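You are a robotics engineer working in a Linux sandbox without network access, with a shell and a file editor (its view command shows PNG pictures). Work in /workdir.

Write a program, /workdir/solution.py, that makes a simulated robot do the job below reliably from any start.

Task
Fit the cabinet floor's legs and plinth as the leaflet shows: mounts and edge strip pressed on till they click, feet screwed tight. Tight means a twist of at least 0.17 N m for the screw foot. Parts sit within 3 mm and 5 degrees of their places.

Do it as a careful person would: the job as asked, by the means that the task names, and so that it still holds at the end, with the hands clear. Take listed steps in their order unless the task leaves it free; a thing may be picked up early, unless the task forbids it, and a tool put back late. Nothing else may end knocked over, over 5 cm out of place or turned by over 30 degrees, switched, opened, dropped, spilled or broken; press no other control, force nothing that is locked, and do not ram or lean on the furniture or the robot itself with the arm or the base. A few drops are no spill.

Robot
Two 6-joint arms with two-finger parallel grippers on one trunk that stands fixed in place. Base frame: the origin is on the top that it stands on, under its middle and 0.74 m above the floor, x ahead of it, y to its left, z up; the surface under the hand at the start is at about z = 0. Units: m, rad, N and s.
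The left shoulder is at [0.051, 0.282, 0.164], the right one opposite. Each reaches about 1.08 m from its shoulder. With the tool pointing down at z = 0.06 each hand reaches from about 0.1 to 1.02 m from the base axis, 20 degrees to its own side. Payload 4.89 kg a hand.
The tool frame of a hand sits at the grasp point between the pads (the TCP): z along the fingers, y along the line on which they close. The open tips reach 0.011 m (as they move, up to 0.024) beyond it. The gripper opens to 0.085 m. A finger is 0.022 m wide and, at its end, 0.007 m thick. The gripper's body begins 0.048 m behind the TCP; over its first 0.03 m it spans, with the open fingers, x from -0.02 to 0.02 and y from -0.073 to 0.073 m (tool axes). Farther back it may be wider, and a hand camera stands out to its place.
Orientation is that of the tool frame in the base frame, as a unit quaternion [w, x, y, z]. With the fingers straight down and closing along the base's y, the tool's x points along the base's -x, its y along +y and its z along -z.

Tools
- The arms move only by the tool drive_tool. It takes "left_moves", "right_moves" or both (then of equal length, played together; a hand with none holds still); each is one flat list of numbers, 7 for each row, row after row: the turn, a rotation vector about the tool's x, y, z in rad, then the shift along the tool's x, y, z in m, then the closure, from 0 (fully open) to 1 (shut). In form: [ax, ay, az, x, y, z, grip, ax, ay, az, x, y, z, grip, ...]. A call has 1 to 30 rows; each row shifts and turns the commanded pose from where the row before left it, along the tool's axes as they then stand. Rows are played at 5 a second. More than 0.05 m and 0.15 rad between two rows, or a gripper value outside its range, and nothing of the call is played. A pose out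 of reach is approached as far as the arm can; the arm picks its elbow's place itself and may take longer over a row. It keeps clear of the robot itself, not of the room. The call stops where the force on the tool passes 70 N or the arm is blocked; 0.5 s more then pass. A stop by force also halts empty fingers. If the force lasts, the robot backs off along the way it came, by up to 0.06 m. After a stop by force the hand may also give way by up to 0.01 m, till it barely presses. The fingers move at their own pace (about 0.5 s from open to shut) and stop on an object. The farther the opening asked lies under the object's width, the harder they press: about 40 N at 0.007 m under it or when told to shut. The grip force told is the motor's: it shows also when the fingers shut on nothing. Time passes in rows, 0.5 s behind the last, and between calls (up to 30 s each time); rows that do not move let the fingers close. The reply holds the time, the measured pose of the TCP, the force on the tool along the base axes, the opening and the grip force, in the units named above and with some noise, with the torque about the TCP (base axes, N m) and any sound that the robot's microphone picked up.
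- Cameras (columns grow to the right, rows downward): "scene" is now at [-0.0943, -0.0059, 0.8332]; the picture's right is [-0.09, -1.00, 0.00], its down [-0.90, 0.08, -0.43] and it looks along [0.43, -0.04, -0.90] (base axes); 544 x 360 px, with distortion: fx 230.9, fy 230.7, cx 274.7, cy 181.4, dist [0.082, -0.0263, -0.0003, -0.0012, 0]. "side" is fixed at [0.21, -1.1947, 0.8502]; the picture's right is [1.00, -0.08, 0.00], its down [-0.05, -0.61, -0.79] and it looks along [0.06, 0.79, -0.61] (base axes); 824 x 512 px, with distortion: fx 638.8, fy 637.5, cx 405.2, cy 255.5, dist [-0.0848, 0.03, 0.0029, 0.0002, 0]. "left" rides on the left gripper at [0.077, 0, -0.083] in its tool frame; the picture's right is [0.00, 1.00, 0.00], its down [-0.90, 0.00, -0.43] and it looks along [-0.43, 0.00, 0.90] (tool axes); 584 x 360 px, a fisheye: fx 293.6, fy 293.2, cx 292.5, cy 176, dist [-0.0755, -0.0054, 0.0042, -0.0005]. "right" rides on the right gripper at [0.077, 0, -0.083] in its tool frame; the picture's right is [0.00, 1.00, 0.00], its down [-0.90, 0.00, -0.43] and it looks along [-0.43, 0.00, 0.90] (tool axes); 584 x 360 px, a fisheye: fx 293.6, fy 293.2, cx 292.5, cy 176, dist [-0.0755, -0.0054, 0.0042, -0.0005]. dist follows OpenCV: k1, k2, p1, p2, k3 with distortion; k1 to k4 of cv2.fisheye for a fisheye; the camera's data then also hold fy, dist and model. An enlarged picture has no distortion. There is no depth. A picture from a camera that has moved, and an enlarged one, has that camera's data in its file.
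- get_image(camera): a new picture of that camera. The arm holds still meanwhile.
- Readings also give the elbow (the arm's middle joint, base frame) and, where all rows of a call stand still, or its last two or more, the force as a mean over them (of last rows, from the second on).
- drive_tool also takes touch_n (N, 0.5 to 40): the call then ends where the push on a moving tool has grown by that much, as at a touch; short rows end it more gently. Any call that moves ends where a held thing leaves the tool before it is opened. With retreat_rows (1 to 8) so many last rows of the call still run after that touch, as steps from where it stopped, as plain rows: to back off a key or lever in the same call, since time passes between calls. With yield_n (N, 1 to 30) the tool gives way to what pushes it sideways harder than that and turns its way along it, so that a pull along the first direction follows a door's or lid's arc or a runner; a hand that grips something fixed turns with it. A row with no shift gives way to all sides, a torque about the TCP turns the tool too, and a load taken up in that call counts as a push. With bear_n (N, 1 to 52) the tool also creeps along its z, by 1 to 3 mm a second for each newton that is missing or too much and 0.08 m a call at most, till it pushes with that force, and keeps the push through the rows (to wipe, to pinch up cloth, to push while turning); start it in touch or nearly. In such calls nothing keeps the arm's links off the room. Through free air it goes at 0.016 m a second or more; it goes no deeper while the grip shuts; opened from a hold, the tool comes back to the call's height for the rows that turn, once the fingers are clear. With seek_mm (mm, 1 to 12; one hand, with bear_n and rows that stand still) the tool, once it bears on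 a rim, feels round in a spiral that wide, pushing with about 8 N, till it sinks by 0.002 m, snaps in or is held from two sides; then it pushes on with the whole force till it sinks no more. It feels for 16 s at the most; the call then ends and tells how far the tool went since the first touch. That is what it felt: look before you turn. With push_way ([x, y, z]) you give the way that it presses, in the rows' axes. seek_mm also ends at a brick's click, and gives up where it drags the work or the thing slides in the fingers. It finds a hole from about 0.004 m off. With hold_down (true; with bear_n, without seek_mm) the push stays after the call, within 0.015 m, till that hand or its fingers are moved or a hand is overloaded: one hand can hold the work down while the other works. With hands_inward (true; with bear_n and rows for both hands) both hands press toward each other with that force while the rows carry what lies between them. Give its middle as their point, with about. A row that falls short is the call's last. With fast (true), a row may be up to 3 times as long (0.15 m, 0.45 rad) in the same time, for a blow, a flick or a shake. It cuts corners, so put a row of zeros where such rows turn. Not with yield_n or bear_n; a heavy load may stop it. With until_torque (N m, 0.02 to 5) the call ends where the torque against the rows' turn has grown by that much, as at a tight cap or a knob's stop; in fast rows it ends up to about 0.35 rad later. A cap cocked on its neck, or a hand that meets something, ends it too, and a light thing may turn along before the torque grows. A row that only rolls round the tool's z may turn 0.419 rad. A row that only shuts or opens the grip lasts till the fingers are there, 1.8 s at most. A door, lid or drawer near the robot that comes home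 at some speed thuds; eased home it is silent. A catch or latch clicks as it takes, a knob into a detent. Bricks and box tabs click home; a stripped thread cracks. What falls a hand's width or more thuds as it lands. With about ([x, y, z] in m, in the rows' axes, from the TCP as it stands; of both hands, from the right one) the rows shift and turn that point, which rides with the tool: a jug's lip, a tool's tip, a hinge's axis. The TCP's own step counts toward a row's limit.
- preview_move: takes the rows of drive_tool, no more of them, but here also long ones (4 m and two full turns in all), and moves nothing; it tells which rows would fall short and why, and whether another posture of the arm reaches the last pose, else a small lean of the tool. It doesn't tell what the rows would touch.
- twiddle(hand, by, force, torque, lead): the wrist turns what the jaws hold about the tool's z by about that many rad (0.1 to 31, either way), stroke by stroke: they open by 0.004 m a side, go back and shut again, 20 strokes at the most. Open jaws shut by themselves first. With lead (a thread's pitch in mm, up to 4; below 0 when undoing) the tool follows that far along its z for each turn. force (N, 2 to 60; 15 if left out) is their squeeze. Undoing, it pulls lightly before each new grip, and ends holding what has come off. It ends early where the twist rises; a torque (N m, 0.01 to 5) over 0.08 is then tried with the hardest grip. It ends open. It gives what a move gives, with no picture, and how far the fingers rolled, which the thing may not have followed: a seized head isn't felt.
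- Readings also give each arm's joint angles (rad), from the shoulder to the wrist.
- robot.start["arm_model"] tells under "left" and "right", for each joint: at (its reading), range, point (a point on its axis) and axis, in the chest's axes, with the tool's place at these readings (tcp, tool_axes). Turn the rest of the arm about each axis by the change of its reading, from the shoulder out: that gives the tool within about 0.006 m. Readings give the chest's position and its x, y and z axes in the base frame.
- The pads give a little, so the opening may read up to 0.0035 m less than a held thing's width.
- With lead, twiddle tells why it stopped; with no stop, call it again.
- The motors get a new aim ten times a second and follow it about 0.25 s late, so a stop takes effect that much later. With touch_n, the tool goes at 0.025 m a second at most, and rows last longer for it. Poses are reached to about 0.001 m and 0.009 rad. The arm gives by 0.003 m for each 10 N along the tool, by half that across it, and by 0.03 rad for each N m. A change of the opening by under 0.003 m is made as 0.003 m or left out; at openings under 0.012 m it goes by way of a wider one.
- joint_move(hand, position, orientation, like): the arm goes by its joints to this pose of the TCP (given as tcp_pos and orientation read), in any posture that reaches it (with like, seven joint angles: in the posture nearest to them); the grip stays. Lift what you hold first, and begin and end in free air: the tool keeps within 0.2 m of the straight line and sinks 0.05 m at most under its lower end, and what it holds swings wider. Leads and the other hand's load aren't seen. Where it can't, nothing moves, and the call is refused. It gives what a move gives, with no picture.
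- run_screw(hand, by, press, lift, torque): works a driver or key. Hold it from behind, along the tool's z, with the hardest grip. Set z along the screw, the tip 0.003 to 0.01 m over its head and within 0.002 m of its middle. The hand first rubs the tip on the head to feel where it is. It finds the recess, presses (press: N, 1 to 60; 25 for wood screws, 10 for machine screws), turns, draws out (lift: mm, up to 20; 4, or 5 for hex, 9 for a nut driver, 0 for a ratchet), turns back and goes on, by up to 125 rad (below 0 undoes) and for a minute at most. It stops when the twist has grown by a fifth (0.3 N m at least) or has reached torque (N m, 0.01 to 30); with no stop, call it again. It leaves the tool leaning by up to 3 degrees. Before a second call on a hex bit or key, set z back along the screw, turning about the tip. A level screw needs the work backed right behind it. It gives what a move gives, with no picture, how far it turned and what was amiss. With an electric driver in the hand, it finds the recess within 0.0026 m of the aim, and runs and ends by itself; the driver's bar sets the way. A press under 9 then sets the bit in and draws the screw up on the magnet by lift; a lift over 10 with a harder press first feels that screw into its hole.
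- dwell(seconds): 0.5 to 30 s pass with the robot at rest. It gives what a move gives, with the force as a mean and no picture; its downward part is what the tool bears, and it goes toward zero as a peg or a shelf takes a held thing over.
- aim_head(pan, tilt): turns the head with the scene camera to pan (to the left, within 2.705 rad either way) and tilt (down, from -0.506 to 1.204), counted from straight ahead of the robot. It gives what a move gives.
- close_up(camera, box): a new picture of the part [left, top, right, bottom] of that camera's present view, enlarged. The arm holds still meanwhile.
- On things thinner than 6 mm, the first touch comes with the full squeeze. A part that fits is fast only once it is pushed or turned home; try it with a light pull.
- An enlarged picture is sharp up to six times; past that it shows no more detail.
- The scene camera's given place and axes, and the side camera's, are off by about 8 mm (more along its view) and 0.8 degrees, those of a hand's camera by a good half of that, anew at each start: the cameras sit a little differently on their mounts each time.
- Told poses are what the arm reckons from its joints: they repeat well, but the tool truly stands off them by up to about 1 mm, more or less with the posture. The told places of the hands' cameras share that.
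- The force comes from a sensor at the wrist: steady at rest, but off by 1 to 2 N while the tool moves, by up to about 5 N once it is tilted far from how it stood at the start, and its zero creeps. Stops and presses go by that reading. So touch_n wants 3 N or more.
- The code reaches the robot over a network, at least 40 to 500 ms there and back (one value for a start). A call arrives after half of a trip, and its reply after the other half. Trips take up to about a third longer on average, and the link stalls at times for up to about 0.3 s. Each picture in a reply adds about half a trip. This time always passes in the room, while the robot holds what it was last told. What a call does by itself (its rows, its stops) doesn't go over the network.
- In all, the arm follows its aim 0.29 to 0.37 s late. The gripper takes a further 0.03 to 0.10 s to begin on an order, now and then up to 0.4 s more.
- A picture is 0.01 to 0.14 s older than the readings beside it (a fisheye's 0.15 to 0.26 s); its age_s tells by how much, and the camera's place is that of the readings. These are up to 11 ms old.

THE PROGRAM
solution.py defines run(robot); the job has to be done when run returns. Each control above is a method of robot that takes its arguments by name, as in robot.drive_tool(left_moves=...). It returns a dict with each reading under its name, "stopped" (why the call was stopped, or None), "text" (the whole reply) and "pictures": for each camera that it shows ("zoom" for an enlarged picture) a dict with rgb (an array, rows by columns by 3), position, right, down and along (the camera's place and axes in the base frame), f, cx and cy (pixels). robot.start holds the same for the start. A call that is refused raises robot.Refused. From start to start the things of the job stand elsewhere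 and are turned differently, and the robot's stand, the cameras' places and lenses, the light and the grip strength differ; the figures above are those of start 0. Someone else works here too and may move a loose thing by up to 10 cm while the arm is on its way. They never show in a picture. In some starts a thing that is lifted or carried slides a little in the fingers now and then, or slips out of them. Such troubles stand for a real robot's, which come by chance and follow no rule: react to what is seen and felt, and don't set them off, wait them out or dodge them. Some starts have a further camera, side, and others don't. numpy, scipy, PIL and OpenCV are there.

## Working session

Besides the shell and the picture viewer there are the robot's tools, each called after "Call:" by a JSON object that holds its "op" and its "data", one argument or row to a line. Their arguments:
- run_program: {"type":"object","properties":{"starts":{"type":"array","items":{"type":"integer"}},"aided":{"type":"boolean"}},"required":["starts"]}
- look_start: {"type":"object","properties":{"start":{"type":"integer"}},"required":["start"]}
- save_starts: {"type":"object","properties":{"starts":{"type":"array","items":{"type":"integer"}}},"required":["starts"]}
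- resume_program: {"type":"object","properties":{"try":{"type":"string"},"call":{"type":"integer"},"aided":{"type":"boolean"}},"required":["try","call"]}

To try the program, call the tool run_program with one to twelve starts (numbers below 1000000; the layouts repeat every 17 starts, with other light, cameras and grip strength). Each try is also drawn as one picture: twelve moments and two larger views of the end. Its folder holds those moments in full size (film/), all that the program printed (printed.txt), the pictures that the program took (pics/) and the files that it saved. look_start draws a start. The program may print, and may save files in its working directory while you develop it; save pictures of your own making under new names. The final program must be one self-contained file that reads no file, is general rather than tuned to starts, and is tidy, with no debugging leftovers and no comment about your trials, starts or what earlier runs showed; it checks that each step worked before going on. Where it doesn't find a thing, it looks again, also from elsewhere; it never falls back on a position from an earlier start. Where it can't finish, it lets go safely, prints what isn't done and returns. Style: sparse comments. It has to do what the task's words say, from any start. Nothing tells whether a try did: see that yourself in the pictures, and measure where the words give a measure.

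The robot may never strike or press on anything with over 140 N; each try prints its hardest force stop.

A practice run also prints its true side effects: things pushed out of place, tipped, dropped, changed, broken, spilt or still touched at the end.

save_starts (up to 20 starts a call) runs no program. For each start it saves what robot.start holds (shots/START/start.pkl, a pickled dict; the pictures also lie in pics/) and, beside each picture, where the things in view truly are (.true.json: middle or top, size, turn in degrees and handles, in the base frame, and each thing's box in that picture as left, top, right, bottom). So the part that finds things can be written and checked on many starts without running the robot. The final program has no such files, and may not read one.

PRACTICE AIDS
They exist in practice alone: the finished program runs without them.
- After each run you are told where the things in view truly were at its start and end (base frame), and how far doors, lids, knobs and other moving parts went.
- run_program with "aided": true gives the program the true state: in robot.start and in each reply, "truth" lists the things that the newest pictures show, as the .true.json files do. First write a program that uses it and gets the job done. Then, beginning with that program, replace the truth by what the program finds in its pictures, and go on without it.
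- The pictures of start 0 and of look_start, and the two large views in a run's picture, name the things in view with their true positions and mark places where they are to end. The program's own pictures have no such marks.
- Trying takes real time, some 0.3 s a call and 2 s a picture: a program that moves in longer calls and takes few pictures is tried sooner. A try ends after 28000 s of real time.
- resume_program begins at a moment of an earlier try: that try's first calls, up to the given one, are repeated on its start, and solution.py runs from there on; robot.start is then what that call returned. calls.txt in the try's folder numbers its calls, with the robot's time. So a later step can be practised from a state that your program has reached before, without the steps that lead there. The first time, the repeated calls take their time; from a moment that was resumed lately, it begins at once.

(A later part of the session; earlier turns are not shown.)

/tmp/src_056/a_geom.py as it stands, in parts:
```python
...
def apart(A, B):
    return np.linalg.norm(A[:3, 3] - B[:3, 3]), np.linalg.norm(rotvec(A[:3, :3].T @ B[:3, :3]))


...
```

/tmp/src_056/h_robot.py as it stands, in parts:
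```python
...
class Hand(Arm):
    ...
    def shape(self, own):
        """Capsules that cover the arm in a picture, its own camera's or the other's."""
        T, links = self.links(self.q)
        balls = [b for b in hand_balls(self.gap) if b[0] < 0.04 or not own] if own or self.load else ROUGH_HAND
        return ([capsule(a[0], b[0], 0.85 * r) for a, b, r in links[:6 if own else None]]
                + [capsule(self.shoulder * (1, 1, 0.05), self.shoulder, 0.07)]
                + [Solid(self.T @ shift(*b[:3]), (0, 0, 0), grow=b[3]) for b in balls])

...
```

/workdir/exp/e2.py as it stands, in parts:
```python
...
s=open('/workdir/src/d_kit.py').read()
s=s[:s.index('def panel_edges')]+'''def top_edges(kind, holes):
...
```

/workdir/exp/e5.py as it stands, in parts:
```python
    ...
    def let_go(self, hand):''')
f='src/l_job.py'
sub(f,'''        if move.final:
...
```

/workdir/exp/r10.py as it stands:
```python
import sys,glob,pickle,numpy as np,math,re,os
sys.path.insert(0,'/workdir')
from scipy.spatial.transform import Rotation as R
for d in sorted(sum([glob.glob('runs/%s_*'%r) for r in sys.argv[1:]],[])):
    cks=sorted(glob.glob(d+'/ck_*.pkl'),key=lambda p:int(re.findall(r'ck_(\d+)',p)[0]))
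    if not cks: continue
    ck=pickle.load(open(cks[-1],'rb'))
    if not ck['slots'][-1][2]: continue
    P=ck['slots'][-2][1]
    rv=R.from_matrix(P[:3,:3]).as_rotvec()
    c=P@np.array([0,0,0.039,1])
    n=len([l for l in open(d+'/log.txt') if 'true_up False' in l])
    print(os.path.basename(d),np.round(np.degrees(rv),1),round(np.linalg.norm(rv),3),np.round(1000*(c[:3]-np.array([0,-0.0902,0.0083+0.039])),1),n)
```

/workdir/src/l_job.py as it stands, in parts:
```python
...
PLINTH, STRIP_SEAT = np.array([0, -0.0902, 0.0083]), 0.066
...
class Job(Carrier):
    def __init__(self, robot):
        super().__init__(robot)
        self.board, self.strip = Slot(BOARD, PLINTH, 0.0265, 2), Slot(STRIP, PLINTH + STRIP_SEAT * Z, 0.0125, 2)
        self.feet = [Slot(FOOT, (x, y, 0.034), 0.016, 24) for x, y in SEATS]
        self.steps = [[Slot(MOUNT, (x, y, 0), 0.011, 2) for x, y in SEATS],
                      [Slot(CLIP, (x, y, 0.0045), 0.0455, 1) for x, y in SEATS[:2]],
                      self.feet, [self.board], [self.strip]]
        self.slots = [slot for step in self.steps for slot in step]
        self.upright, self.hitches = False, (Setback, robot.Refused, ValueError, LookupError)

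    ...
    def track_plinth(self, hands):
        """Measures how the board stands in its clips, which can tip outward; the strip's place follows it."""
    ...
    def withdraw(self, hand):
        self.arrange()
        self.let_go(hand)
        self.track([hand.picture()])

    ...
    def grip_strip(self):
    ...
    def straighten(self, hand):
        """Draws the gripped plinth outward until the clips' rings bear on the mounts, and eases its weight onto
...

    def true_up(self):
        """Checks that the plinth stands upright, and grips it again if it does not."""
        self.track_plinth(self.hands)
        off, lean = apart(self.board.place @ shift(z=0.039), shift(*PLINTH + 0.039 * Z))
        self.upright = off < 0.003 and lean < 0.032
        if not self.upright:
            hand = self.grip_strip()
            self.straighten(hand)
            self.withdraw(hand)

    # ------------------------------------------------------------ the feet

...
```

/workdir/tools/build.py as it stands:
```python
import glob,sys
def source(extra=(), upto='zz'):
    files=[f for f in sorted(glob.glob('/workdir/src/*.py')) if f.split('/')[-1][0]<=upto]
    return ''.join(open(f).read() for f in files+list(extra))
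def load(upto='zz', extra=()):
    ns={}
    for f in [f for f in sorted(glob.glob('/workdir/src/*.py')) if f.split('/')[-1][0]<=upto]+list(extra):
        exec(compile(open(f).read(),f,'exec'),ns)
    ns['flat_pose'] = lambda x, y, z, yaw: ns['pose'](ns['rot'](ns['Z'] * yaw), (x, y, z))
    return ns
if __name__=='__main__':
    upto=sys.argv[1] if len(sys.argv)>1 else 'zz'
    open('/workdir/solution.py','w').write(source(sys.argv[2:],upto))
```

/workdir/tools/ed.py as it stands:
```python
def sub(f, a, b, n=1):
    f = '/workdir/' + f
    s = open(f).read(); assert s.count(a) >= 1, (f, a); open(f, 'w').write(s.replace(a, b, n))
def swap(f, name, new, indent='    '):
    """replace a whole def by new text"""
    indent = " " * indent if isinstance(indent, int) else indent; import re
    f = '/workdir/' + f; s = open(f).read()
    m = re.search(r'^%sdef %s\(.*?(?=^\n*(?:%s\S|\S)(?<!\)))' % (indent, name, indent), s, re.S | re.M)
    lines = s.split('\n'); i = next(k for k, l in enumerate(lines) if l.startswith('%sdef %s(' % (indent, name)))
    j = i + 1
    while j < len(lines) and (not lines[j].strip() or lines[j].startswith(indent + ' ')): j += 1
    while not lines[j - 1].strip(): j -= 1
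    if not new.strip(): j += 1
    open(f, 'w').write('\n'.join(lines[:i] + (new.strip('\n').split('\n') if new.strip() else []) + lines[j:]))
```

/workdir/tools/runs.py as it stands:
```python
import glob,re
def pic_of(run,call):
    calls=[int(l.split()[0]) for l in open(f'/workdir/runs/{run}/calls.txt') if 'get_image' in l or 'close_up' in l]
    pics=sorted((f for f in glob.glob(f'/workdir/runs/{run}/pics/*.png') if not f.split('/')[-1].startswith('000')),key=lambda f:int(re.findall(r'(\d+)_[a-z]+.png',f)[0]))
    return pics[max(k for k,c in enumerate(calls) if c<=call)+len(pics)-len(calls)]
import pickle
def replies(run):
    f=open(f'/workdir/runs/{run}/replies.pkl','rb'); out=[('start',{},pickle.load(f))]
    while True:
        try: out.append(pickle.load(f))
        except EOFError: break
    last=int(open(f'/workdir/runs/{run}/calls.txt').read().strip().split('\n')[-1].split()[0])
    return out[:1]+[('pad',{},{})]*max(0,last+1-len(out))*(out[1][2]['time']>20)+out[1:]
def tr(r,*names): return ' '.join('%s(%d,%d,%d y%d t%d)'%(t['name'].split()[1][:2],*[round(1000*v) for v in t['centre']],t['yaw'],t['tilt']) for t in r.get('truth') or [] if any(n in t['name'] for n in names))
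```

```bash
cd /workdir && ls runs/057_start126 | grep -v ck_; cat > exp/r12.py <<'E'
import sys,glob,pickle,numpy as np,math,re,os
sys.path.insert(0,'/workdir/tools')
from runs import replies
rows=[]
for d in sorted(sum([glob.glob('runs/%s_*'%r) for r in sys.argv[1:]],[])):
    run=os.path.basename(d)
    if run in('050_start87','051_start95','051_start103'): continue
    cks=sorted(glob.glob(d+'/ck_*.pkl'),key=lambda p:int(re.findall(r'ck_(\d+)',p)[0]))
    ck=pickle.load(open(cks[-1],'rb'))
    if not ck['slots'][-1][2]: continue
    c=ck['slots'][-2][1]@np.array([0,0,0.039,1]); est=1000*(c[:3]-np.array([0,-0.0902,0.0473]))
    tr=[t for n,k,o in replies(run)[-8:] if n=='get_image' for t in o.get('truth') or []]
    get=lambda key:np.unique(np.array([t['centre'] for t in tr if key in t['name']]),axis=0)*1000
    M=np.vstack([get('leg mount')[:,:2],get('screw foot')[:,:2]]); P=[t for t in tr if 'cabinet' in t['name']][-1]
    a=math.radians(P['yaw']); R=lambda a:np.array([[math.cos(a),-math.sin(a)],[math.sin(a),math.cos(a)]])
    L=np.sign((M-np.array(P['centre'][:2])*1000)@R(a))*(105,52)
    A,B=L-L.mean(0),M-M.mean(0); a=math.atan2((A[:,0]*B[:,1]-A[:,1]*B[:,0]).sum(),(A*B).sum()); o=M.mean(0)-R(a)@L.mean(0)
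    b=(get('plinth board')[-1,:2]-o)@R(a)-(0,-90.2); s=(get('edge strip')[-1,:2]-o)@R(a)-(0,-90.2)
    rows.append((*b,*s,*est[:2]))
    if max(np.hypot(*b),np.hypot(*s))>2.4: print(run,'board',b.round(1),'strip',s.round(1),'est',est.round(1))
r=np.array(rows); print(len(r),r.mean(0).round(2),r.std(0).round(2),(r[:,0]-r[:,4]).std().round(2),np.corrcoef(r[:,0],r[:,4])[0,1].round(2))
E
python exp/r12.py 049 050 051 056 057; grep -hE "XBUG|true_up False" runs/057_*/log.txt | cut -c1-200;  python exp/r10.py 057; python - <<'E'
import json,glob
f=sorted(glob.glob('/workdir/shots/0/pics/*.true.json'))[0]; j=json.load(open(f)); print(type(j), (j if isinstance(j,list) else list(j.items()))[:3])
E
```

```text
calls.txt
film
film.png
log.txt
pics
printed.txt
replies.pkl
solution.py
049_start78 board [ 1.5 -1.9] strip [ 1.5 -1.9] est [ 0.8 -0.9  0.7]
057_start119 [ 0.3 -0.   0.1] 0.006 [ 1.3 -1.6  0.9] 0
057_start120 [ 0.3 -0.2  0.1] 0.007 [-1.1 -1.7 -0.2] 0
057_start121 [ 0.2 -0.  -0. ] 0.004 [ 0.8 -1.5  0.8] 0
057_start122 [ 0.6 -0.1  0. ] 0.01 [ 0.4 -1.9  0.8] 0
057_start123 [ 0.6 -0.  -0. ] 0.011 [-1.4 -1.8  0.5] 0
057_start124 [ 0.6 -0.1 -0. ] 0.011 [ 0.4 -1.7  0.3] 0
057_start125 [ 1.1  0.1 -0. ] 0.019 [-0.2 -1.5  0.6] 0
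057_start126 [ 1.2 -0.1 -0. ] 0.021 [ 1.3 -1.5  0.3] 0
057_start127 [ 0.8 -0.1 -0.1] 0.014 [ 0.  -2.   0.3] 0
057_start128 [0.8 0.1 0. ] 0.014 [ 0.9 -1.2  0.8] 0
057_start129 [-0.8  0.  -0. ] 0.014 [-0.3 -0.9  0.9] 0
057_start130 [ 0.9 -0.   0. ] 0.016 [-0.4 -1.7  0.6] 0
<class 'dict'> [('time_s', 0.0), ('things', [{'name': 'cabinet floor panel', 'centre': [0.275, -0.049, 0.012], 'size': [0.3, 0.2, 0.018], 'yaw': -8.0, 'tilt': 0, 'foot_top_z': [0.003, 0.021], 'box': [18, -106, 173, 34]}, {'name': 'plinth clip', 'centre': [0.429, 0.306, 0.015], 'size': [0.044, 0.072, 0.03], 'yaw': -164.0, 'tilt': 0, 'foot_top_z': [0.0, 0.03], 'box': [310, -81, 385, -35]}, {'name': 'plinth clip', 'centre': [0.437, -0.383, 0.015], 'size': [0.044, 0.072, 0.03], 'yaw': -164.0, 'tilt': 0, 'foot_top_z': [0.0, 0.03]}, {'name': 'plinth board', 'centre': [0.34, 0.16, 0.047], 'size': [0.296, 0.012, 0.078], 'yaw': 0.0, 'tilt': 0, 'foot_top_z': [0.008, 0.086], 'box': [150, -121, 248, -4]}, {'name': 'leg mount', 'centre': [0.503, 0.247, 0.02], 'size': [0.058, 0.042, 0.061], 'yaw': -124.0, 'tilt': 95, 'foot_top_z': [-0.004, 0.043], 'box': [255, -39, 322, 16]}, {'name': 'screw foot', 'centre': [0.469, 0.4, 0.028], 'size': [0.052, 0.052, 0.056], 'yaw': 24.0, 'tilt': 0, 'foot_top_z': [0.0, 0.056], 'box': [397, -55, 464, 4]}, {'name': 'leg mount', 'centre': [0.172, -0.38, 0.02], 'size': [0.058, 0.042, 0.061], 'yaw': -93.0, 'tilt': 95, 'foot_top_z': [-0.004, 0.043]}, {'name': 'screw foot', 'centre': [0.369, -0.521, 0.028], 'size': [0.052, 0.052, 0.056], 'yaw': 119.0, 'tilt': 0, 'foot_top_z': [0.0, 0.056]}, {'name': 'leg mount', 'centre': [0.226, 0.416, 0.02], 'size': [0.058, 0.042, 0.061], 'yaw': -164.0, 'tilt': 95, 'foot_top_z': [-0.004, 0.043]}, {'name': 'screw foot', 'centre': [0.329, 0.388, 0.028], 'size':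 [0.052, 0.052, 0.056], 'yaw': 80.0, 'tilt': 0, 'foot_top_z': [0.0, 0.056], 'box': [381, -114, 444, -78]}, {'name': 'leg mount', 'centre': [0.399, -0.238, 0.032], 'size': [0.058, 0.042, 0.061], 'yaw': 7.0, 'tilt': 90, 'foot_top_z': [0.011, 0.053], 'box': [22, 4, 34, 22]}, {'name': 'screw foot', 'centre': [0.223, -0.479, 0.028], 'size': [0.052, 0.052, 0.056], 'yaw': 49.0, 'tilt': 0, 'foot_top_z': [0.0, 0.056]}, {'name': 'plinth edge strip', 'centre': [0.272, -0.261, 0.008], 'size': [0.303, 0.019, 0.015], 'yaw': -170.0, 'tilt': 0, 'foot_top_z': [0.0, 0.015], 'box': [21, 0, 37, 25]}, {'name': 'leaflet', 'centre': [0.638, -0.111, 0.133], 'size': [0.42, 0.193, 0.265], 'yaw': -95.0, 'tilt': 0, 'foot_top_z': [0.0, 0.265], 'box': [3, 11, 195, 352]}, {'name': 'taped screw carton', 'centre': [0.71, -0.6, 0.03], 'size': [0.11, 0.08, 0.06], 'yaw': -98.0, 'tilt': 0, 'foot_top_z': [0.0, 0.06]}])]Traceback (most recent call last):
  File "/workdir/exp/r12.py", line 9, in <module>
    ck=pickle.load(open(cks[-1],'rb'))
                        ~~~^^^^
IndexError: list index out of range
```

```bash
cd /workdir && sed -i "s/^    ck=pickle.load(open(cks\[-1\]/    if not cks: continue\n    ck=pickle.load(open(cks[-1]/" exp/r12.py && python exp/r12.py 049 050 051 056 057 | cut -c1-200; python - <<'E'
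import json,glob
f=sorted(glob.glob('/workdir/shots/0/pics/*.true.json'))[0]; j=json.load(open(f)); print([ (k,str(v)[:900]) for k,v in j.items() if k!='things'])
E
```

```text
049_start78 board [ 1.5 -1.9] strip [ 1.5 -1.9] est [ 0.8 -0.9  0.7]
050_start91 board [-1.1 -1.3] strip [-1.1 -2.3] est [-0.6 -0.7 -0. ]
050_start94 board [-1.8 -1.7] strip [-1.8 -1.7] est [-1.  -1.7  0.3]
050_start95 board [ 0.6 -1.7] strip [ 0.5 -2.7] est [ 0.6 -1.9  0.3]
056_start117 board [-1.3 -1.3] strip [-1.4 -2.3] est [-0.7 -1.   0.5]
056_start118 board [-1.  -2.4] strip [-1.  -4.4] est [-0.2 -1.8  0.5]
057_start119 board [ 0.7 -1.3] strip [ 0.8 -2.3] est [ 1.3 -1.6  0.9]
057_start126 board [ 2.3 -1.9] strip [ 2.3 -1.9] est [ 1.3 -1.5  0.3]
057_start129 board [-0.1 -1.5] strip [-0.3 -2.5] est [-0.3 -0.9  0.9]
56 [-0.08 -1.42 -0.09 -1.88 -0.08 -1.48] [0.9  0.38 0.88 0.49 0.68 0.32] 0.51 0.83
[('time_s', '0.0')]
```

```bash
cd /workdir && python -c "
import cv2
im=cv2.imread('runs/057_start126/film.png'); print(im.shape)
h=im.shape[0]; cv2.imwrite('v/a.png',im[int(h*0.58):])"
```

```text
(1000, 1280, 3)
```

View /workdir/v/a.png

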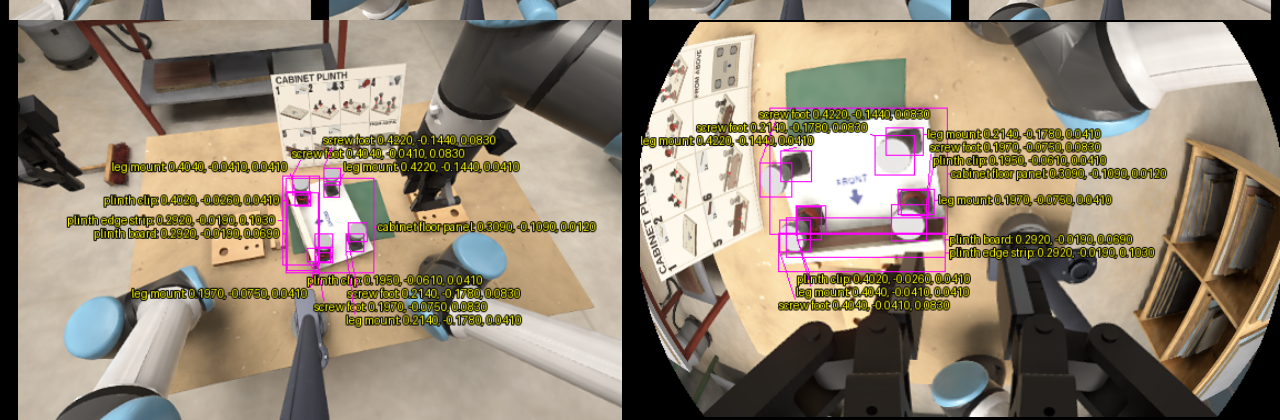

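```bash
cd /workdir && python - <<'E'
import sys; sys.path.insert(0,'tools')
from ed import *
swap('src/l_job.py','true_up','''    def true_up(self):
        """Checks, strictly at first, that the plinth stands upright and centred, and grips it again if it does not."""
        self.track_plinth(self.hands)
        off = np.linalg.norm((self.strip.place[:3, 3] - PLINTH - STRIP_SEAT * Z) * (2, 1, 1))
        self.upright = off < 0.003 + 0.0003 * self.regrips and apart(self.board.place, np.eye(4))[1] < 0.032
        if not self.upright:
            self.regrips += 1
            hand = self.grip_strip()
            self.straighten(hand)
            self.withdraw(hand)
''','    ')
sub('src/l_job.py','self.upright, self.hitches = False, (','self.upright, self.regrips, self.hitches = False, 0, (')
E
grep -n -A14 "def true_up" src/l_job.py; grep -n '.\{121,\}' src/*.py; cat > exp/r13.py <<'E'
import sys,glob,pickle,numpy as np,re,os
v=[]
for d in sorted(sum([glob.glob('runs/%s_*'%r) for r in sys.argv[1:]],[])):
    cks=sorted(glob.glob(d+'/ck_*.pkl'),key=lambda p:int(re.findall(r'ck_(\d+)',p)[0]))
    if not cks: continue
    ck=pickle.load(open(cks[-1],'rb'))
    if not ck['slots'][-1][2]: continue
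    o=ck['slots'][-1][1][:3,3]-(0,-0.0902,0.0743); v.append((round(1000*np.linalg.norm(o*(2,1,1)),1),os.path.basename(d)[4:]))
print(len(v),sorted(v)[::-1][:22])
E
python exp/r13.py 049 050 051 056 057; grep -E -B3 -A22 "true_up False" runs/056_start114/log.txt runs/050_start9[025]/log.txt -h | grep -vE "follow_panel| look " | cut -c1-170 | head -50
```

```text
309:    def true_up(self):
310-        """Checks, strictly at first, that the plinth stands upright and centred, and grips it again if it does not."""
311-        self.track_plinth(self.hands)
312-        off = np.linalg.norm((self.strip.place[:3, 3] - PLINTH - STRIP_SEAT * Z) * (2, 1, 1))
313-        self.upright = off < 0.003 + 0.0003 * self.regrips and apart(self.board.place, np.eye(4))[1] < 0.032
314-        if not self.upright:
315-            self.regrips += 1
316-            hand = self.grip_strip()
317-            self.straighten(hand)
318-            self.withdraw(hand)
319-
320-    # ------------------------------------------------------------ the feet
321-
322-    def free_arc(self, hand, foot, T, depth):
323-        """Postures along the longest tightening stroke about a tool pose that is free down to a depth."""
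58 [(np.float64(7.9), 'start87'), (np.float64(6.3), 'start95'), (np.float64(4.1), 'start89'), (np.float64(3.5), 'start89'), (np.float64(3.5), 'start123'), (np.float64(3.3), 'start126'), (np.float64(3.2), 'start119'), (np.float64(3.1), 'start88'), (np.float64(3.0), 'start120'), (np.float64(2.9), 'start118'), (np.float64(2.9), 'start106'), (np.float64(2.8), 'start95'), (np.float64(2.8), 'start94'), (np.float64(2.8), 'start115'), (np.float64(2.8), 'start109'), (np.float64(2.6), 'start85'), (np.float64(2.5), 'start97'), (np.float64(2.5), 'start128'), (np.float64(2.5), 'start122'), (np.float64(2.5), 'start110'), (np.float64(2.4), 'start90'), (np.float64(2.4), 'start130')]
  945 #493      r {'touch_n': 6} 13 p (235.3,150.5,117.2) F [0.6, 1.0, 0.4] T [-0.13, 0.07, -0.01] gap 0.0328 q5 -0.515  
  964 #505 straighten F [1.2 3.4 6.1] h (0.0,-0.5,67.3) 
  968 #508 true_up False fl(330,150,12 t0) cl(263,46,41 t1) cl(262,255,41 t0) bo(238,150,69 t1) mo(382,45,41 t0) mo(277,255,41 t0) mo(278,45,41 t0) mo(381,255,41 t0) ed(2
  973 #512 track_plinth 0.83 err (0.3,0.4,-1.9) yaw 0.3 tilt 0.8/1 off (-0.0,-0.8,0.7) lean 0.7 
  973 #512 true_up True fl(330,150,12 t0) cl(263,46,41 t1) cl(262,255,41 t0) bo(238,150,69 t1) mo(382,45,41 t0) mo(277,255,41 t0) mo(278,45,41 t0) mo(381,255,41 t0) ed(23
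  973 #512 fill ======== strip True loose 0 [5.6s]
  980 #514 finish loose 0 
  980 #514 cpu 82.040150468
--
 1239 #545      l {'touch_n': 6} 13 p (228.0,51.5,117.9) F [-0.9, 1.1, -0.7] T [-0.15, -0.12, 0.04] gap 0.0328 q5 -0.716  
 1261 #556 straighten F [-0.3  1.7  3. ] h (0.4,-1.0,66.9) 
 1265 #559 true_up False fl(328,50,12 t0) cl(262,156,41 t0) cl(261,-55,41 t1) bo(237,50,69 t0) mo(277,155,41 t0) mo(381,155,41 t0) mo(380,-55,41 t0) mo(276,-55,41 t0) ed(
 1272 #563 track_plinth 0.94 err (-0.3,-0.1,-1.0) yaw -0.4 tilt 0.3/0 off (0.6,-1.4,0.4) lean 0.4 
 1272 #563 true_up True fl(328,50,12 t0) cl(262,156,41 t0) cl(261,-55,41 t1) bo(237,50,69 t0) mo(277,155,41 t0) mo(381,155,41 t0) mo(380,-55,41 t0) mo(276,-55,41 t0) ed(2
 1277 #565 finish loose 0 
 1277 #565 cpu 94.690025615
--
 1238 #537      l {'touch_n': 6} 13 p (292.6,-17.1,119.0) F [-0.4, -0.7, 0.0] T [0.1, -0.08, 0.02] gap 0.0327 q5 0.958  
 1263 #550 straighten F [-0.5  3.5  2.9] h (0.1,-0.5,66.8) 
 1267 #553 true_up False fl(309,-110,12 t0) cl(401,-27,41 t0) cl(194,-62,41 t1) bo(293,-20,69 t0) mo(404,-42,41 t0) mo(421,-144,41 t0) mo(196,-77,41 t0) mo(214,-179,41 t0
 1274 #557 track_plinth 0.96 err (0.5,-0.2,-0.9) yaw -0.4 tilt 1.0/0 off (0.2,-0.8,0.4) lean 1.0 
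 1274 #557 true_up True fl(309,-110,12 t0) cl(401,-27,41 t0) cl(194,-62,41 t1) bo(293,-20,69 t0) mo(404,-42,41 t0) mo(421,-144,41 t0) mo(196,-77,41 t0) mo(214,-179,41 t0)
 1281 #559 finish loose 0 
 1281 #559 cpu 86.596992091
--
 1464 #617      r {'touch_n': 6} 13 p (447.6,-142.3,117.8) F [-0.3, 0.0, -0.3] T [-0.01, -0.05, -0.01] gap 0.0332 q5 -1.429  
 1485 #627 straighten F [-1.1  4.4  3.8] h (0.3,-1.1,67.7) 
 1489 #630 true_up False fl(349,-162,12 t0) cl(396,-46,41 t1) cl(434,-252,41 t1) bo(439,-144,69 t1) mo(381,-49,41 t0) mo(317,-274,41 t0) mo(419,-255,41 t0) mo(278,-68,41 
 1496 #634 track_plinth 0.96 err (0.0,-0.4,-1.2) yaw -0.5 tilt 1.4/1 off (0.6,-0.9,0.3) lean 1.5 
 1496 #634 true_up True fl(349,-162,12 t0) cl(396,-46,41 t1) cl(434,-252,41 t1) bo(439,-144,69 t1) mo(381,-49,41 t0) mo(317,-274,41 t0) mo(419,-255,41 t0) mo(278,-68,41 t
 1500 #635 finish loose 0 
 1500 #635 cpu 112.528619219
```

```bash
cd /workdir && python tools/build.py zz exp/dbg.py; cp -r src /tmp/src_058
```

```text
(no output)
```

Call:
{"op": "run_program", "data": {
  "starts": [126,103,131,132,133,134,135,138,140,142,145,147],
  "aided": true
}}

```text
start 126: the program ran to its end; ended at 1137 s after 568 calls; force stops 0; side effects: none; picture: runs/058_start126/film.png
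truly, at the start (base frame, m): cabinet floor panel middle [0.31, -0.11, 0.012], turned -170.0 degrees; plinth clip middle [0.545, 0.216, 0.015], turned 54.0 degrees; plinth clip middle [0.622, -0.477, 0.015], turned -73.0 degrees; plinth board middle [0.34, 0.06, 0.047], turned 0.0 degrees; leg mount middle [0.173, 0.253, 0.02], turned -129.0 degrees; screw foot middle [0.091, 0.105, 0.028], turned 98.0 degrees; leg mount middle [0.445, -0.578, 0.02], turned -4.0 degrees; screw foot middle [0.288, -0.288, 0.031], turned 1.0 degrees; leg mount middle [0.414, 0.138, 0.02], turned -144.0 degrees; screw foot middle [0.294, 0.341, 0.028], turned -86.0 degrees; leg mount middle [0.218, -0.387, 0.027], turned -53.0 degrees; screw foot middle [0.366, -0.595, 0.028], turned 65.0 degrees; plinth edge strip middle [0.34, -0.36, 0.008], turned 0.0 degrees; leaflet middle [0.634, -0.212, 0.133], turned -93.0 degrees; taped screw carton middle [0.71, -0.7, 0.03], turned -98.0 degrees
truly, at the end (base frame, m): cabinet floor panel middle [0.31, -0.11, 0.012], turned -171.0 degrees; plinth clip middle [0.402, -0.026, 0.041], turned -171.0 degrees; plinth clip middle [0.195, -0.061, 0.041], turned -171.0 degrees; plinth board middle [0.295, -0.019, 0.069], turned 9.0 degrees; leg mount middle [0.422, -0.144, 0.041], turned -171.0 degrees; screw foot middle [0.214, -0.178, 0.083], turned 80.0 degrees; leg mount middle [0.405, -0.041, 0.041], turned -172.0 degrees; screw foot middle [0.405, -0.041, 0.083], turned 35.0 degrees; leg mount middle [0.198, -0.076, 0.041], turned -171.0 degrees; screw foot middle [0.198, -0.076, 0.083], turned -159.0 degrees; leg mount middle [0.214, -0.178, 0.041], turned 8.0 degrees; screw foot middle [0.422, -0.144, 0.083], turned 143.0 degrees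; plinth edge strip middle [0.295, -0.019, 0.103], turned 9.0 degrees
Setback: the right arm was held up (stopped in row 5 (right hand): the held thing left the tool; the commanded pose is now the measured one)
All parts are fitted.

start 103: the program ran to its end; ended at 1551 s after 679 calls; force stops 0; side effects: none; picture: runs/058_start103/film.png
truly, at the start (base frame, m): cabinet floor panel middle [0.228, -0.171, 0.012], turned -13.0 degrees; plinth clip middle [0.479, 0.163, 0.015], turned 53.0 degrees; plinth clip middle [0.513, -0.504, 0.015], turned -83.0 degrees; plinth board middle [0.34, 0.06, 0.047], turned 0.0 degrees; leg mount middle [0.344, 0.301, 0.02], turned 1.0 degrees; screw foot middle [0.108, 0.225, 0.028], turned 17.0 degrees; leg mount middle [0.298, -0.362, 0.02], turned 89.0 degrees; screw foot middle [0.192, -0.579, 0.028], turned 51.0 degrees; leg mount middle [0.444, 0.28, 0.02], turned -171.0 degrees; screw foot middle [0.196, 0.158, 0.028], turned 142.0 degrees; leg mount middle [0.195, -0.359, 0.02], turned -73.0 degrees; screw foot middle [0.343, -0.594, 0.028], turned 52.0 degrees; plinth edge strip middle [0.488, -0.268, 0.008], turned -92.0 degrees; leaflet middle [0.633, -0.103, 0.133], turned -89.0 degrees; taped screw carton middle [0.71, -0.7, 0.03], turned -98.0 degrees
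truly, at the end (base frame, m): cabinet floor panel middle [0.228, -0.172, 0.012], turned -13.0 degrees; plinth clip middle [0.111, -0.212, 0.041], turned -13.0 degrees; plinth clip middle [0.315, -0.261, 0.041], turned -14.0 degrees; plinth board middle [0.207, -0.261, 0.069], turned -13.0 degrees; leg mount middle [0.319, -0.247, 0.041], turned -14.0 degrees; screw foot middle [0.319, -0.247, 0.083], turned -44.0 degrees; leg mount middle [0.138, -0.097, 0.041], turned -14.0 degrees; screw foot middle [0.114, -0.198, 0.083], turned -29.0 degrees; leg mount middle [0.343, -0.145, 0.041], turned -14.0 degrees; screw foot middle [0.343, -0.145, 0.083], turned 117.0 degrees; leg mount middle [0.114, -0.198, 0.041], turned -13.0 degrees; screw foot middle [0.138, -0.097, 0.083], turned 173.0 degrees; plinth edge strip middle [0.207, -0.261, 0.103], turned 167.0 degrees
All parts are fitted.

start 131: the program ran to its end; ended at 957 s after 474 calls; force stops 0; side effects: none; picture: runs/058_start131/film.png
truly, at the start (base frame, m): cabinet floor panel middle [0.33, 0.15, 0.012], turned -90.0 degrees; plinth clip middle [0.511, 0.425, 0.015], turned -34.0 degrees; plinth clip middle [0.047, -0.116, 0.015], turned 84.0 degrees; plinth board middle [0.34, 0.36, 0.047], turned 0.0 degrees; leg mount middle [0.255, 0.44, 0.044], turned -90.0 degrees; screw foot middle [0.146, 0.522, 0.028], turned -165.0 degrees; leg mount middle [0.469, -0.246, 0.02], turned -100.0 degrees; screw foot middle [0.34, -0.299, 0.028], turned 30.0 degrees; leg mount middle [0.147, 0.176, 0.02], turned -23.0 degrees; screw foot middle [0.406, 0.524, 0.028], turned -165.0 degrees; leg mount middle [0.437, -0.183, 0.02], turned -37.0 degrees; screw foot middle [0.345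, -0.225, 0.036], turned -90.0 degrees; plinth edge strip middle [0.327, -0.058, 0.008], turned 0.0 degrees; leaflet middle [0.622, 0.08, 0.133], turned -92.0 degrees
truly, at the end (base frame, m): cabinet floor panel middle [0.329, 0.15, 0.012], turned -90.0 degrees; plinth clip middle [0.264, 0.256, 0.041], turned -90.0 degrees; plinth clip middle [0.263, 0.045, 0.041], turned -90.0 degrees; plinth board middle [0.34, 0.36, 0.047], turned 0.0 degrees; leg mount middle [0.381, 0.045, 0.041], turned 89.0 degrees; screw foot middle [0.18, 0.583, 0.028], turned -165.0 degrees; leg mount middle [0.277, 0.256, 0.041], turned -90.0 degrees; screw foot middle [0.381, 0.256, 0.083], turned 86.0 degrees; leg mount middle [0.277, 0.046, 0.041], turned -91.0 degrees; screw foot middle [0.381, 0.045, 0.083], turned 134.0 degrees; leg mount middle [0.381, 0.256, 0.041], turned -91.0 degrees; screw foot middle [0.277, 0.046, 0.083], turned -72.0 degrees; plinth edge strip middle [0.327, -0.058, 0.008], turned 0.0 degrees
Setback: the left arm was held up (stopped in row 25 (left hand): the held thing left the tool; the commanded pose is now the measured one)
Setback: the fingers met something on the way to a mount
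Setback: a foot is not where it was
Setback: the left arm found no free way
Setback: the left arm found no free way
Setback: the left arm found no free way
Setback: the left arm found no free way
Setback: the left arm found no free way
Setback: the left arm found no free way
Setback: the left arm found no free way
Setback: the left arm found no free way
Setback: the left arm found no free way
Not done: a foot is not fitted; a board is not fitted; a strip is not fitted

start 132: the program ran to its end; ended at 993 s after 496 calls; force stops 0; side effects: none; picture: runs/058_start132/film.png
truly, at the start (base frame, m): cabinet floor panel middle [0.261, -0.012, 0.012], turned -180.0 degrees; plinth clip middle [0.546, 0.201, 0.015], turned 95.0 degrees; plinth clip middle [0.476, -0.392, 0.015], turned 45.0 degrees; plinth board middle [0.34, 0.16, 0.047], turned 0.0 degrees; leg mount middle [0.527, 0.293, 0.02], turned 38.0 degrees; screw foot middle [0.187, 0.343, 0.028], turned -138.0 degrees; leg mount middle [0.275, -0.521, 0.02], turned -63.0 degrees; screw foot middle [0.178, -0.48, 0.02], turned -39.0 degrees; leg mount middle [0.423, 0.336, 0.02], turned -12.0 degrees; screw foot middle [0.335, 0.405, 0.02], turned 28.0 degrees; leg mount middle [0.183, -0.302, 0.02], turned 138.0 degrees; screw foot middle [0.105, -0.203, 0.028], turned 88.0 degrees; plinth edge strip middle [0.34, -0.26, 0.008], turned 0.0 degrees; leaflet middle [0.634, -0.12, 0.133], turned -88.0 degrees; taped screw carton middle [0.71, -0.6, 0.03], turned -98.0 degrees
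truly, at the end (base frame, m): cabinet floor panel middle [0.26, -0.013, 0.012], turned 180.0 degrees; plinth clip middle [0.366, 0.053, 0.041], turned 179.0 degrees; plinth clip middle [0.156, 0.054, 0.041], turned 179.0 degrees; plinth board middle [0.261, 0.078, 0.069], turned 0.0 degrees; leg mount middle [0.366, 0.038, 0.041], turned 179.0 degrees; screw foot middle [0.365, -0.066, 0.083], turned -141.0 degrees; leg mount middle [0.155, -0.065, 0.041], turned -1.0 degrees; screw foot middle [0.155, -0.065, 0.083], turned -5.0 degrees; leg mount middle [0.156, 0.039, 0.041], turned -1.0 degrees; screw foot middle [0.156, 0.039, 0.083], turned 92.0 degrees; leg mount middle [0.365, -0.066, 0.041], turned 179.0 degrees; screw foot middle [0.366, 0.038, 0.083], turned 126.0 degrees; plinth edge strip middle [0.261, 0.079, 0.103], turned 0.0 degrees
All parts are fitted.

start 133: the program ran to its end; ended at 1006 s after 522 calls; force stops 0; side effects: none; picture: runs/058_start133/film.png
truly, at the start (base frame, m): cabinet floor panel middle [0.247, -0.075, 0.012], turned -28.0 degrees; plinth clip middle [0.511, 0.215, 0.015], turned -133.0 degrees; plinth clip middle [0.245, -0.576, 0.015], turned -118.0 degrees; plinth board middle [0.34, 0.11, 0.047], turned 0.0 degrees; leg mount middle [0.186, 0.153, 0.02], turned 26.0 degrees; screw foot middle [0.117, 0.302, 0.028], turned -81.0 degrees; leg mount middle [0.527, -0.374, 0.02], turned 97.0 degrees; screw foot middle [0.477, -0.462, 0.028], turned 83.0 degrees; leg mount middle [0.345, 0.19, 0.044], turned -90.0 degrees; screw foot middle [0.293, 0.366, 0.028], turned 169.0 degrees; leg mount middle [0.27, -0.285, 0.028], turned -19.0 degrees; screw foot middle [0.419, -0.403,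 0.02], turned 83.0 degrees; plinth edge strip middle [0.256, -0.316, 0.008], turned 7.0 degrees; leaflet middle [0.642, -0.11, 0.133], turned -85.0 degrees; taped screw carton middle [0.71, -0.65, 0.03], turned -98.0 degrees
truly, at the end (base frame, m): cabinet floor panel middle [0.247, -0.074, 0.012], turned -27.0 degrees; plinth clip middle [0.123, -0.086, 0.041], turned -27.0 degrees; plinth clip middle [0.309, -0.182, 0.041], turned -28.0 degrees; plinth board middle [0.204, -0.156, 0.069], turned -27.0 degrees; leg mount middle [0.13, -0.073, 0.041], turned -28.0 degrees; screw foot middle [0.13, -0.073, 0.083], turned -39.0 degrees; leg mount middle [0.316, -0.169, 0.041], turned -28.0 degrees; screw foot middle [0.364, -0.076, 0.083], turned 151.0 degrees; leg mount middle [0.364, -0.076, 0.041], turned -28.0 degrees; screw foot middle [0.177, 0.02, 0.083], turned 100.0 degrees; leg mount middle [0.177, 0.02, 0.041], turned 152.0 degrees; screw foot middle [0.316, -0.169, 0.083], turned -89.0 degrees; plinth edge strip middle [0.204, -0.156, 0.103], turned -27.0 degrees
All parts are fitted.

start 134: the program ran to its end; ended at 1124 s after 529 calls; force stops 0; side effects: none; picture: runs/058_start134/film.png
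truly, at the start (base frame, m): cabinet floor panel middle [0.332, 0.142, 0.012], turned 0.0 degrees; plinth clip middle [0.304, 0.627, 0.015], turned 137.0 degrees; plinth clip middle [0.485, -0.154, 0.015], turned 96.0 degrees; plinth board middle [0.34, 0.36, 0.047], turned 0.0 degrees; leg mount middle [0.255, 0.44, 0.044], turned -90.0 degrees; screw foot middle [0.187, 0.542, 0.028], turned 108.0 degrees; leg mount middle [0.3, -0.067, 0.02], turned 60.0 degrees; screw foot middle [0.345, -0.324, 0.028], turned -7.0 degrees; leg mount middle [0.146, 0.313, 0.02], turned -143.0 degrees; screw foot middle [0.468, 0.492, 0.028], turned 6.0 degrees; leg mount middle [0.194, -0.211, 0.02], turned 11.0 degrees; screw foot middle [0.401, -0.053, 0.028], turned -8.0 degrees; plinth edge strip middle [0.157, -0.148, 0.008], turned 81.0 degrees; taped screw carton middle [0.71, -0.4, 0.03], turned -98.0 degrees
truly, at the end (base frame, m): cabinet floor panel middle [0.332, 0.142, 0.012], turned 0.0 degrees; plinth clip middle [0.228, 0.075, 0.041], turned 0.0 degrees; plinth clip middle [0.437, 0.075, 0.041], turned 0.0 degrees; plinth board middle [0.332, 0.05, 0.069], turned -180.0 degrees; leg mount middle [0.437, 0.09, 0.041], turned 180.0 degrees; screw foot middle [0.227, 0.194, 0.083], turned 139.0 degrees; leg mount middle [0.437, 0.194, 0.041], turned 179.0 degrees; screw foot middle [0.227, 0.09, 0.083], turned 17.0 degrees; leg mount middle [0.227, 0.09, 0.041], turned -1.0 degrees; screw foot middle [0.437, 0.194, 0.083], turned -24.0 degrees; leg mount middle [0.227, 0.194, 0.041], turned 179.0 degrees; screw foot middle [0.437, 0.09, 0.083], turned 20.0 degrees; plinth edge strip middle [0.332, 0.05, 0.103], turned 0.0 degrees
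Setback: the right arm was held up (stopped in row 4 (right hand): the held thing left the tool; the commanded pose is now the measured one)
All parts are fitted.

start 135: the program ran to its end; ended at 1138 s after 550 calls; force stops 0; side effects: none; picture: runs/058_start135/film.png
truly, at the start (base frame, m): cabinet floor panel middle [0.287, 0.015, 0.012], turned -2.0 degrees; plinth clip middle [0.493, 0.343, 0.015], turned -178.0 degrees; plinth clip middle [0.632, -0.239, 0.015], turned 61.0 degrees; plinth board middle [0.34, 0.26, 0.047], turned 0.0 degrees; leg mount middle [0.186, 0.388, 0.02], turned 122.0 degrees; screw foot middle [0.202, 0.504, 0.028], turned 99.0 degrees; leg mount middle [0.507, -0.243, 0.02], turned -50.0 degrees; screw foot middle [0.255, -0.384, 0.028], turned 47.0 degrees; leg mount middle [0.261, 0.177, 0.023], turned -82.0 degrees; screw foot middle [0.345, 0.425, 0.036], turned -90.0 degrees; leg mount middle [0.15, -0.184, 0.028], turned -155.0 degrees; screw foot middle [0.146, -0.266, 0.028], turned 165.0 degrees; plinth edge strip middle [0.276, -0.155, 0.008], turned -2.0 degrees; taped screw carton middle [0.71, -0.5, 0.03], turned -98.0 degrees; leaflet middle [0.617, 0.066, 0.133], turned -91.0 degrees
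truly, at the end (base frame, m): cabinet floor panel middle [0.287, 0.014, 0.012], turned -1.0 degrees; plinth clip middle [0.391, -0.055, 0.041], turned -2.0 degrees; plinth clip middle [0.181, -0.051, 0.041], turned -2.0 degrees; plinth board middle [0.285, -0.077, 0.069], turned -1.0 degrees; leg mount middle [0.183, 0.068, 0.041], turned 178.0 degrees; screw foot middle [0.183, 0.068, 0.083], turned 92.0 degrees; leg mount middle [0.393, 0.065, 0.041], turned -2.0 degrees; screw foot middle [0.181, -0.036, 0.083], turned 79.0 degrees; leg mount middle [0.181, -0.036, 0.041], turned 178.0 degrees; screw foot middle [0.393, 0.065, 0.083], turned -145.0 degrees; leg mount middle [0.392, -0.039, 0.041], turned 178.0 degrees; screw foot middle [0.392, -0.039, 0.083], turned -149.0 degrees; plinth edge strip middle [0.285, -0.077, 0.103], turned -1.0 degrees
All parts are fitted.

start 138: the program ran to its end; ended at 1171 s after 536 calls; force stops 0; side effects: none; picture: runs/058_start138/film.png
truly, at the start (base frame, m): cabinet floor panel middle [0.199, 0.16, 0.012], turned -84.0 degrees; plinth clip middle [0.546, 0.557, 0.015], turned 31.0 degrees; plinth clip middle [0.51, -0.227, 0.015], turned 22.0 degrees; plinth board middle [0.34, 0.36, 0.047], turned 0.0 degrees; leg mount middle [0.387, 0.245, 0.023], turned -96.0 degrees; screw foot middle [0.403, 0.472, 0.028], turned 117.0 degrees; leg mount middle [0.145, -0.176, 0.02], turned -82.0 degrees; screw foot middle [0.229, -0.292, 0.028], turned -164.0 degrees; leg mount middle [0.174, 0.549, 0.02], turned 49.0 degrees; screw foot middle [0.472, 0.297, 0.028], turned 107.0 degrees; leg mount middle [0.438, 0.102, 0.023], turned -3.0 degrees; screw foot middle [0.34, -0.335,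 0.028], turned -26.0 degrees; plinth edge strip middle [0.351, -0.07, 0.008], turned -2.0 degrees; leaflet middle [0.629, 0.091, 0.133], turned -93.0 degrees
truly, at the end (base frame, m): cabinet floor panel middle [0.277, 0.168, 0.012], turned -84.0 degrees; plinth clip middle [0.222, 0.056, 0.041], turned -84.0 degrees; plinth clip middle [0.199, 0.265, 0.041], turned -84.0 degrees; plinth board middle [0.186, 0.158, 0.069], turned -84.0 degrees; leg mount middle [0.317, 0.278, 0.041], turned -85.0 degrees; screw foot middle [0.34, 0.069, 0.083], turned 55.0 degrees; leg mount middle [0.237, 0.057, 0.041], turned -85.0 degrees; screw foot middle [0.214, 0.267, 0.083], turned -61.0 degrees; leg mount middle [0.214, 0.267, 0.041], turned 95.0 degrees; screw foot middle [0.237, 0.057, 0.083], turned 65.0 degrees; leg mount middle [0.34, 0.069, 0.041], turned -85.0 degrees; screw foot middle [0.317, 0.278, 0.083], turned 39.0 degrees; plinth edge strip middle [0.186, 0.158, 0.103], turned -84.0 degrees
Setback: the right arm was held up (stopped in row 5 (right hand): the held thing left the tool; the commanded pose is now the measured one)
All parts are fitted.

start 140: the program ran to its end; ended at 1191 s after 536 calls; force stops 0; side effects: none; picture: runs/058_start140/film.png
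truly, at the start (base frame, m): cabinet floor panel middle [0.283, -0.095, 0.012], turned 176.0 degrees; plinth clip middle [0.353, 0.32, 0.015], turned 179.0 degrees; plinth clip middle [0.538, -0.479, 0.015], turned -8.0 degrees; plinth board middle [0.34, 0.06, 0.047], turned 0.0 degrees; leg mount middle [0.489, 0.206, 0.02], turned -104.0 degrees; screw foot middle [0.106, 0.146, 0.028], turned -12.0 degrees; leg mount middle [0.405, -0.342, 0.027], turned -82.0 degrees; screw foot middle [0.136, -0.27, 0.028], turned -79.0 degrees; leg mount middle [0.181, 0.134, 0.02], turned 89.0 degrees; screw foot middle [0.19, 0.318, 0.028], turned 68.0 degrees; leg mount middle [0.18, -0.546, 0.02], turned -176.0 degrees; screw foot middle [0.447, -0.624, 0.028], turned -65.0 degrees; plinth edge strip middle [0.32, -0.358, 0.008], turned -9.0 degrees; leaflet middle [0.625, -0.174, 0.133], turned -85.0 degrees; taped screw carton middle [0.71, -0.7, 0.03], turned -98.0 degrees
truly, at the end (base frame, m): cabinet floor panel middle [0.283, -0.094, 0.012], turned 176.0 degrees; plinth clip middle [0.392, -0.034, 0.041], turned 176.0 degrees; plinth clip middle [0.183, -0.02, 0.041], turned 176.0 degrees; plinth board middle [0.289, -0.002, 0.069], turned -4.0 degrees; leg mount middle [0.391, -0.049, 0.041], turned 176.0 degrees; screw foot middle [0.391, -0.049, 0.083], turned -49.0 degrees; leg mount middle [0.182, -0.035, 0.041], turned 175.0 degrees; screw foot middle [0.182, -0.035, 0.083], turned -55.0 degrees; leg mount middle [0.384, -0.153, 0.041], turned -5.0 degrees; screw foot middle [0.174, -0.139, 0.083], turned -5.0 degrees; leg mount middle [0.174, -0.139, 0.041], turned -5.0 degrees; screw foot middle [0.384, -0.153, 0.083], turned 18.0 degrees; plinth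 edge strip middle [0.289, -0.002, 0.103], turned 176.0 degrees
Setback: the left arm was held up (stopped in row 5 (left hand): the held thing left the tool; the commanded pose is now the measured one)
All parts are fitted.

start 142: the program ran to its end; ended at 1269 s after 541 calls; force stops 0; side effects: none; picture: runs/058_start142/film.png
truly, at the start (base frame, m): cabinet floor panel middle [0.304, -0.064, 0.012], turned 91.0 degrees; plinth clip middle [0.546, 0.259, 0.015], turned 160.0 degrees; plinth clip middle [0.448, -0.534, 0.015], turned 84.0 degrees; plinth board middle [0.29, 0.11, 0.047], turned 0.0 degrees; leg mount middle [0.112, 0.286, 0.02], turned -47.0 degrees; screw foot middle [0.105, 0.188, 0.02], turned -83.0 degrees; leg mount middle [0.368, -0.283, 0.025], turned 102.0 degrees; screw foot middle [0.08, -0.549, 0.02], turned -100.0 degrees; leg mount middle [0.11, 0.082, 0.02], turned -165.0 degrees; screw foot middle [0.35, 0.299, 0.028], turned 17.0 degrees; leg mount middle [0.248, -0.324, 0.034], turned -102.0 degrees; screw foot middle [0.393, -0.393, 0.028], turned 103.0 degrees; plinth edge strip middle [0.29, -0.31, 0.008], turned 0.0 degrees; leaflet middle [0.601, -0.079, 0.133], turned -97.0 degrees; taped screw carton middle [0.66, -0.65, 0.03], turned -98.0 degrees
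truly, at the end (base frame, m): cabinet floor panel middle [0.303, -0.064, 0.012], turned 91.0 degrees; plinth clip middle [0.368, 0.042, 0.041], turned 90.0 degrees; plinth clip middle [0.371, -0.168, 0.041], turned 90.0 degrees; plinth board middle [0.394, -0.063, 0.069], turned 91.0 degrees; leg mount middle [0.353, 0.042, 0.041], turned 90.0 degrees; screw foot middle [0.252, -0.169, 0.083], turned -26.0 degrees; leg mount middle [0.356, -0.168, 0.041], turned -90.0 degrees; screw foot middle [0.356, -0.168, 0.083], turned 127.0 degrees; leg mount middle [0.249, 0.041, 0.041], turned -90.0 degrees; screw foot middle [0.249, 0.041, 0.083], turned 21.0 degrees; leg mount middle [0.252, -0.169, 0.041], turned -90.0 degrees; screw foot middle [0.353, 0.042, 0.083], turned 174.0 degrees; plinth edge strip middle [0.394, -0.063, 0.103], turned 91.0 degrees
Setback: the fingers met something on the way to a mount
All parts are fitted.

start 145: the program ran to its end; ended at 1234 s after 576 calls; force stops 0; side effects: none; picture: runs/058_start145/film.png
truly, at the start (base frame, m): cabinet floor panel middle [0.213, -0.012, 0.012], turned -95.0 degrees; plinth clip middle [0.461, 0.332, 0.015], turned 176.0 degrees; plinth clip middle [0.406, -0.275, 0.015], turned -170.0 degrees; plinth board middle [0.34, 0.21, 0.047], turned 0.0 degrees; leg mount middle [0.285, 0.437, 0.02], turned 81.0 degrees; screw foot middle [0.359, 0.523, 0.028], turned -53.0 degrees; leg mount middle [0.484, -0.392, 0.02], turned -178.0 degrees; screw foot middle [0.249, -0.49, 0.028], turned -116.0 degrees; leg mount middle [0.345, 0.29, 0.044], turned -90.0 degrees; screw foot middle [0.606, 0.337, 0.028], turned 129.0 degrees; leg mount middle [0.451, -0.005,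 0.021], turned 122.0 degrees; screw foot middle [0.411, -0.368, 0.02], turned 133.0 degrees; plinth edge strip middle [0.34, -0.21, 0.008], turned 0.0 degrees; leaflet middle [0.637, 0.03, 0.133], turned -85.0 degrees; taped screw carton middle [0.71, -0.55, 0.03], turned -98.0 degrees
truly, at the end (base frame, m): cabinet floor panel middle [0.273, -0.017, 0.012], turned -95.0 degrees; plinth clip middle [0.216, 0.093, 0.041], turned -95.0 degrees; plinth clip middle [0.198, -0.116, 0.041], turned -95.0 degrees; plinth board middle [0.182, -0.011, 0.069], turned -95.0 degrees; leg mount middle [0.213, -0.117, 0.041], turned -96.0 degrees; screw foot middle [0.213, -0.117, 0.083], turned -10.0 degrees; leg mount middle [0.231, 0.092, 0.041], turned -95.0 degrees; screw foot middle [0.316, -0.126, 0.083], turned -35.0 degrees; leg mount middle [0.334, 0.083, 0.041], turned -96.0 degrees; screw foot middle [0.334, 0.083, 0.083], turned 100.0 degrees; leg mount middle [0.316, -0.126, 0.041], turned -96.0 degrees; screw foot middle [0.231, 0.092, 0.083], turned -158.0 degrees; plinth edge strip middle [0.182, -0.011, 0.103], turned 85.0 degrees
Setback: a clip was not gripped well
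Setback: the right arm was held up (stopped in row 5 (right hand): the held thing left the tool; the commanded pose is now the measured one)
All parts are fitted.

start 147: the program ran to its end; ended at 1035 s after 493 calls; force stops 0; side effects: none; picture: runs/058_start147/film.png
truly, at the start (base frame, m): cabinet floor panel middle [0.296, 0.013, 0.012], turned 9.0 degrees; plinth clip middle [0.552, 0.356, 0.015], turned -49.0 degrees; plinth clip middle [0.498, -0.316, 0.015], turned 163.0 degrees; plinth board middle [0.34, 0.26, 0.047], turned 0.0 degrees; leg mount middle [0.276, 0.289, 0.045], turned 0.0 degrees; screw foot middle [0.201, 0.425, 0.028], turned 116.0 degrees; leg mount middle [0.243, -0.428, 0.02], turned 56.0 degrees; screw foot middle [0.355, -0.394, 0.028], turned -62.0 degrees; leg mount middle [0.309, 0.538, 0.02], turned 170.0 degrees; screw foot middle [0.402, 0.475, 0.028], turned 61.0 degrees; leg mount middle [0.17, -0.338, 0.02], turned -17.0 degrees; screw foot middle [0.556, -0.22, 0.028], turned 167.0 degrees; plinth edge strip middle [0.225, -0.15, 0.008], turned 3.0 degrees; leaflet middle [0.649, 0.053, 0.133], turned -97.0 degrees
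truly, at the end (base frame, m): cabinet floor panel middle [0.295, 0.015, 0.012], turned 8.0 degrees; plinth clip middle [0.409, -0.036, 0.041], turned 8.0 degrees; plinth clip middle [0.201, -0.066, 0.041], turned 8.0 degrees; plinth board middle [0.309, -0.075, 0.069], turned 8.0 degrees; leg mount middle [0.183, 0.051, 0.041], turned 7.0 degrees; screw foot middle [0.183, 0.051, 0.083], turned 159.0 degrees; leg mount middle [0.391, 0.082, 0.041], turned 7.0 degrees; screw foot middle [0.391, 0.082, 0.083], turned -19.0 degrees; leg mount middle [0.406, -0.021, 0.041], turned -172.0 degrees; screw foot middle [0.199, -0.051, 0.083], turned -22.0 degrees; leg mount middle [0.199, -0.051, 0.041], turned 8.0 degrees; screw foot middle [0.406, -0.021, 0.083], turned -179.0 degrees; plinth edge strip middle [0.309, -0.076, 0.103], turned 8.0 degrees
All parts are fitted.
```

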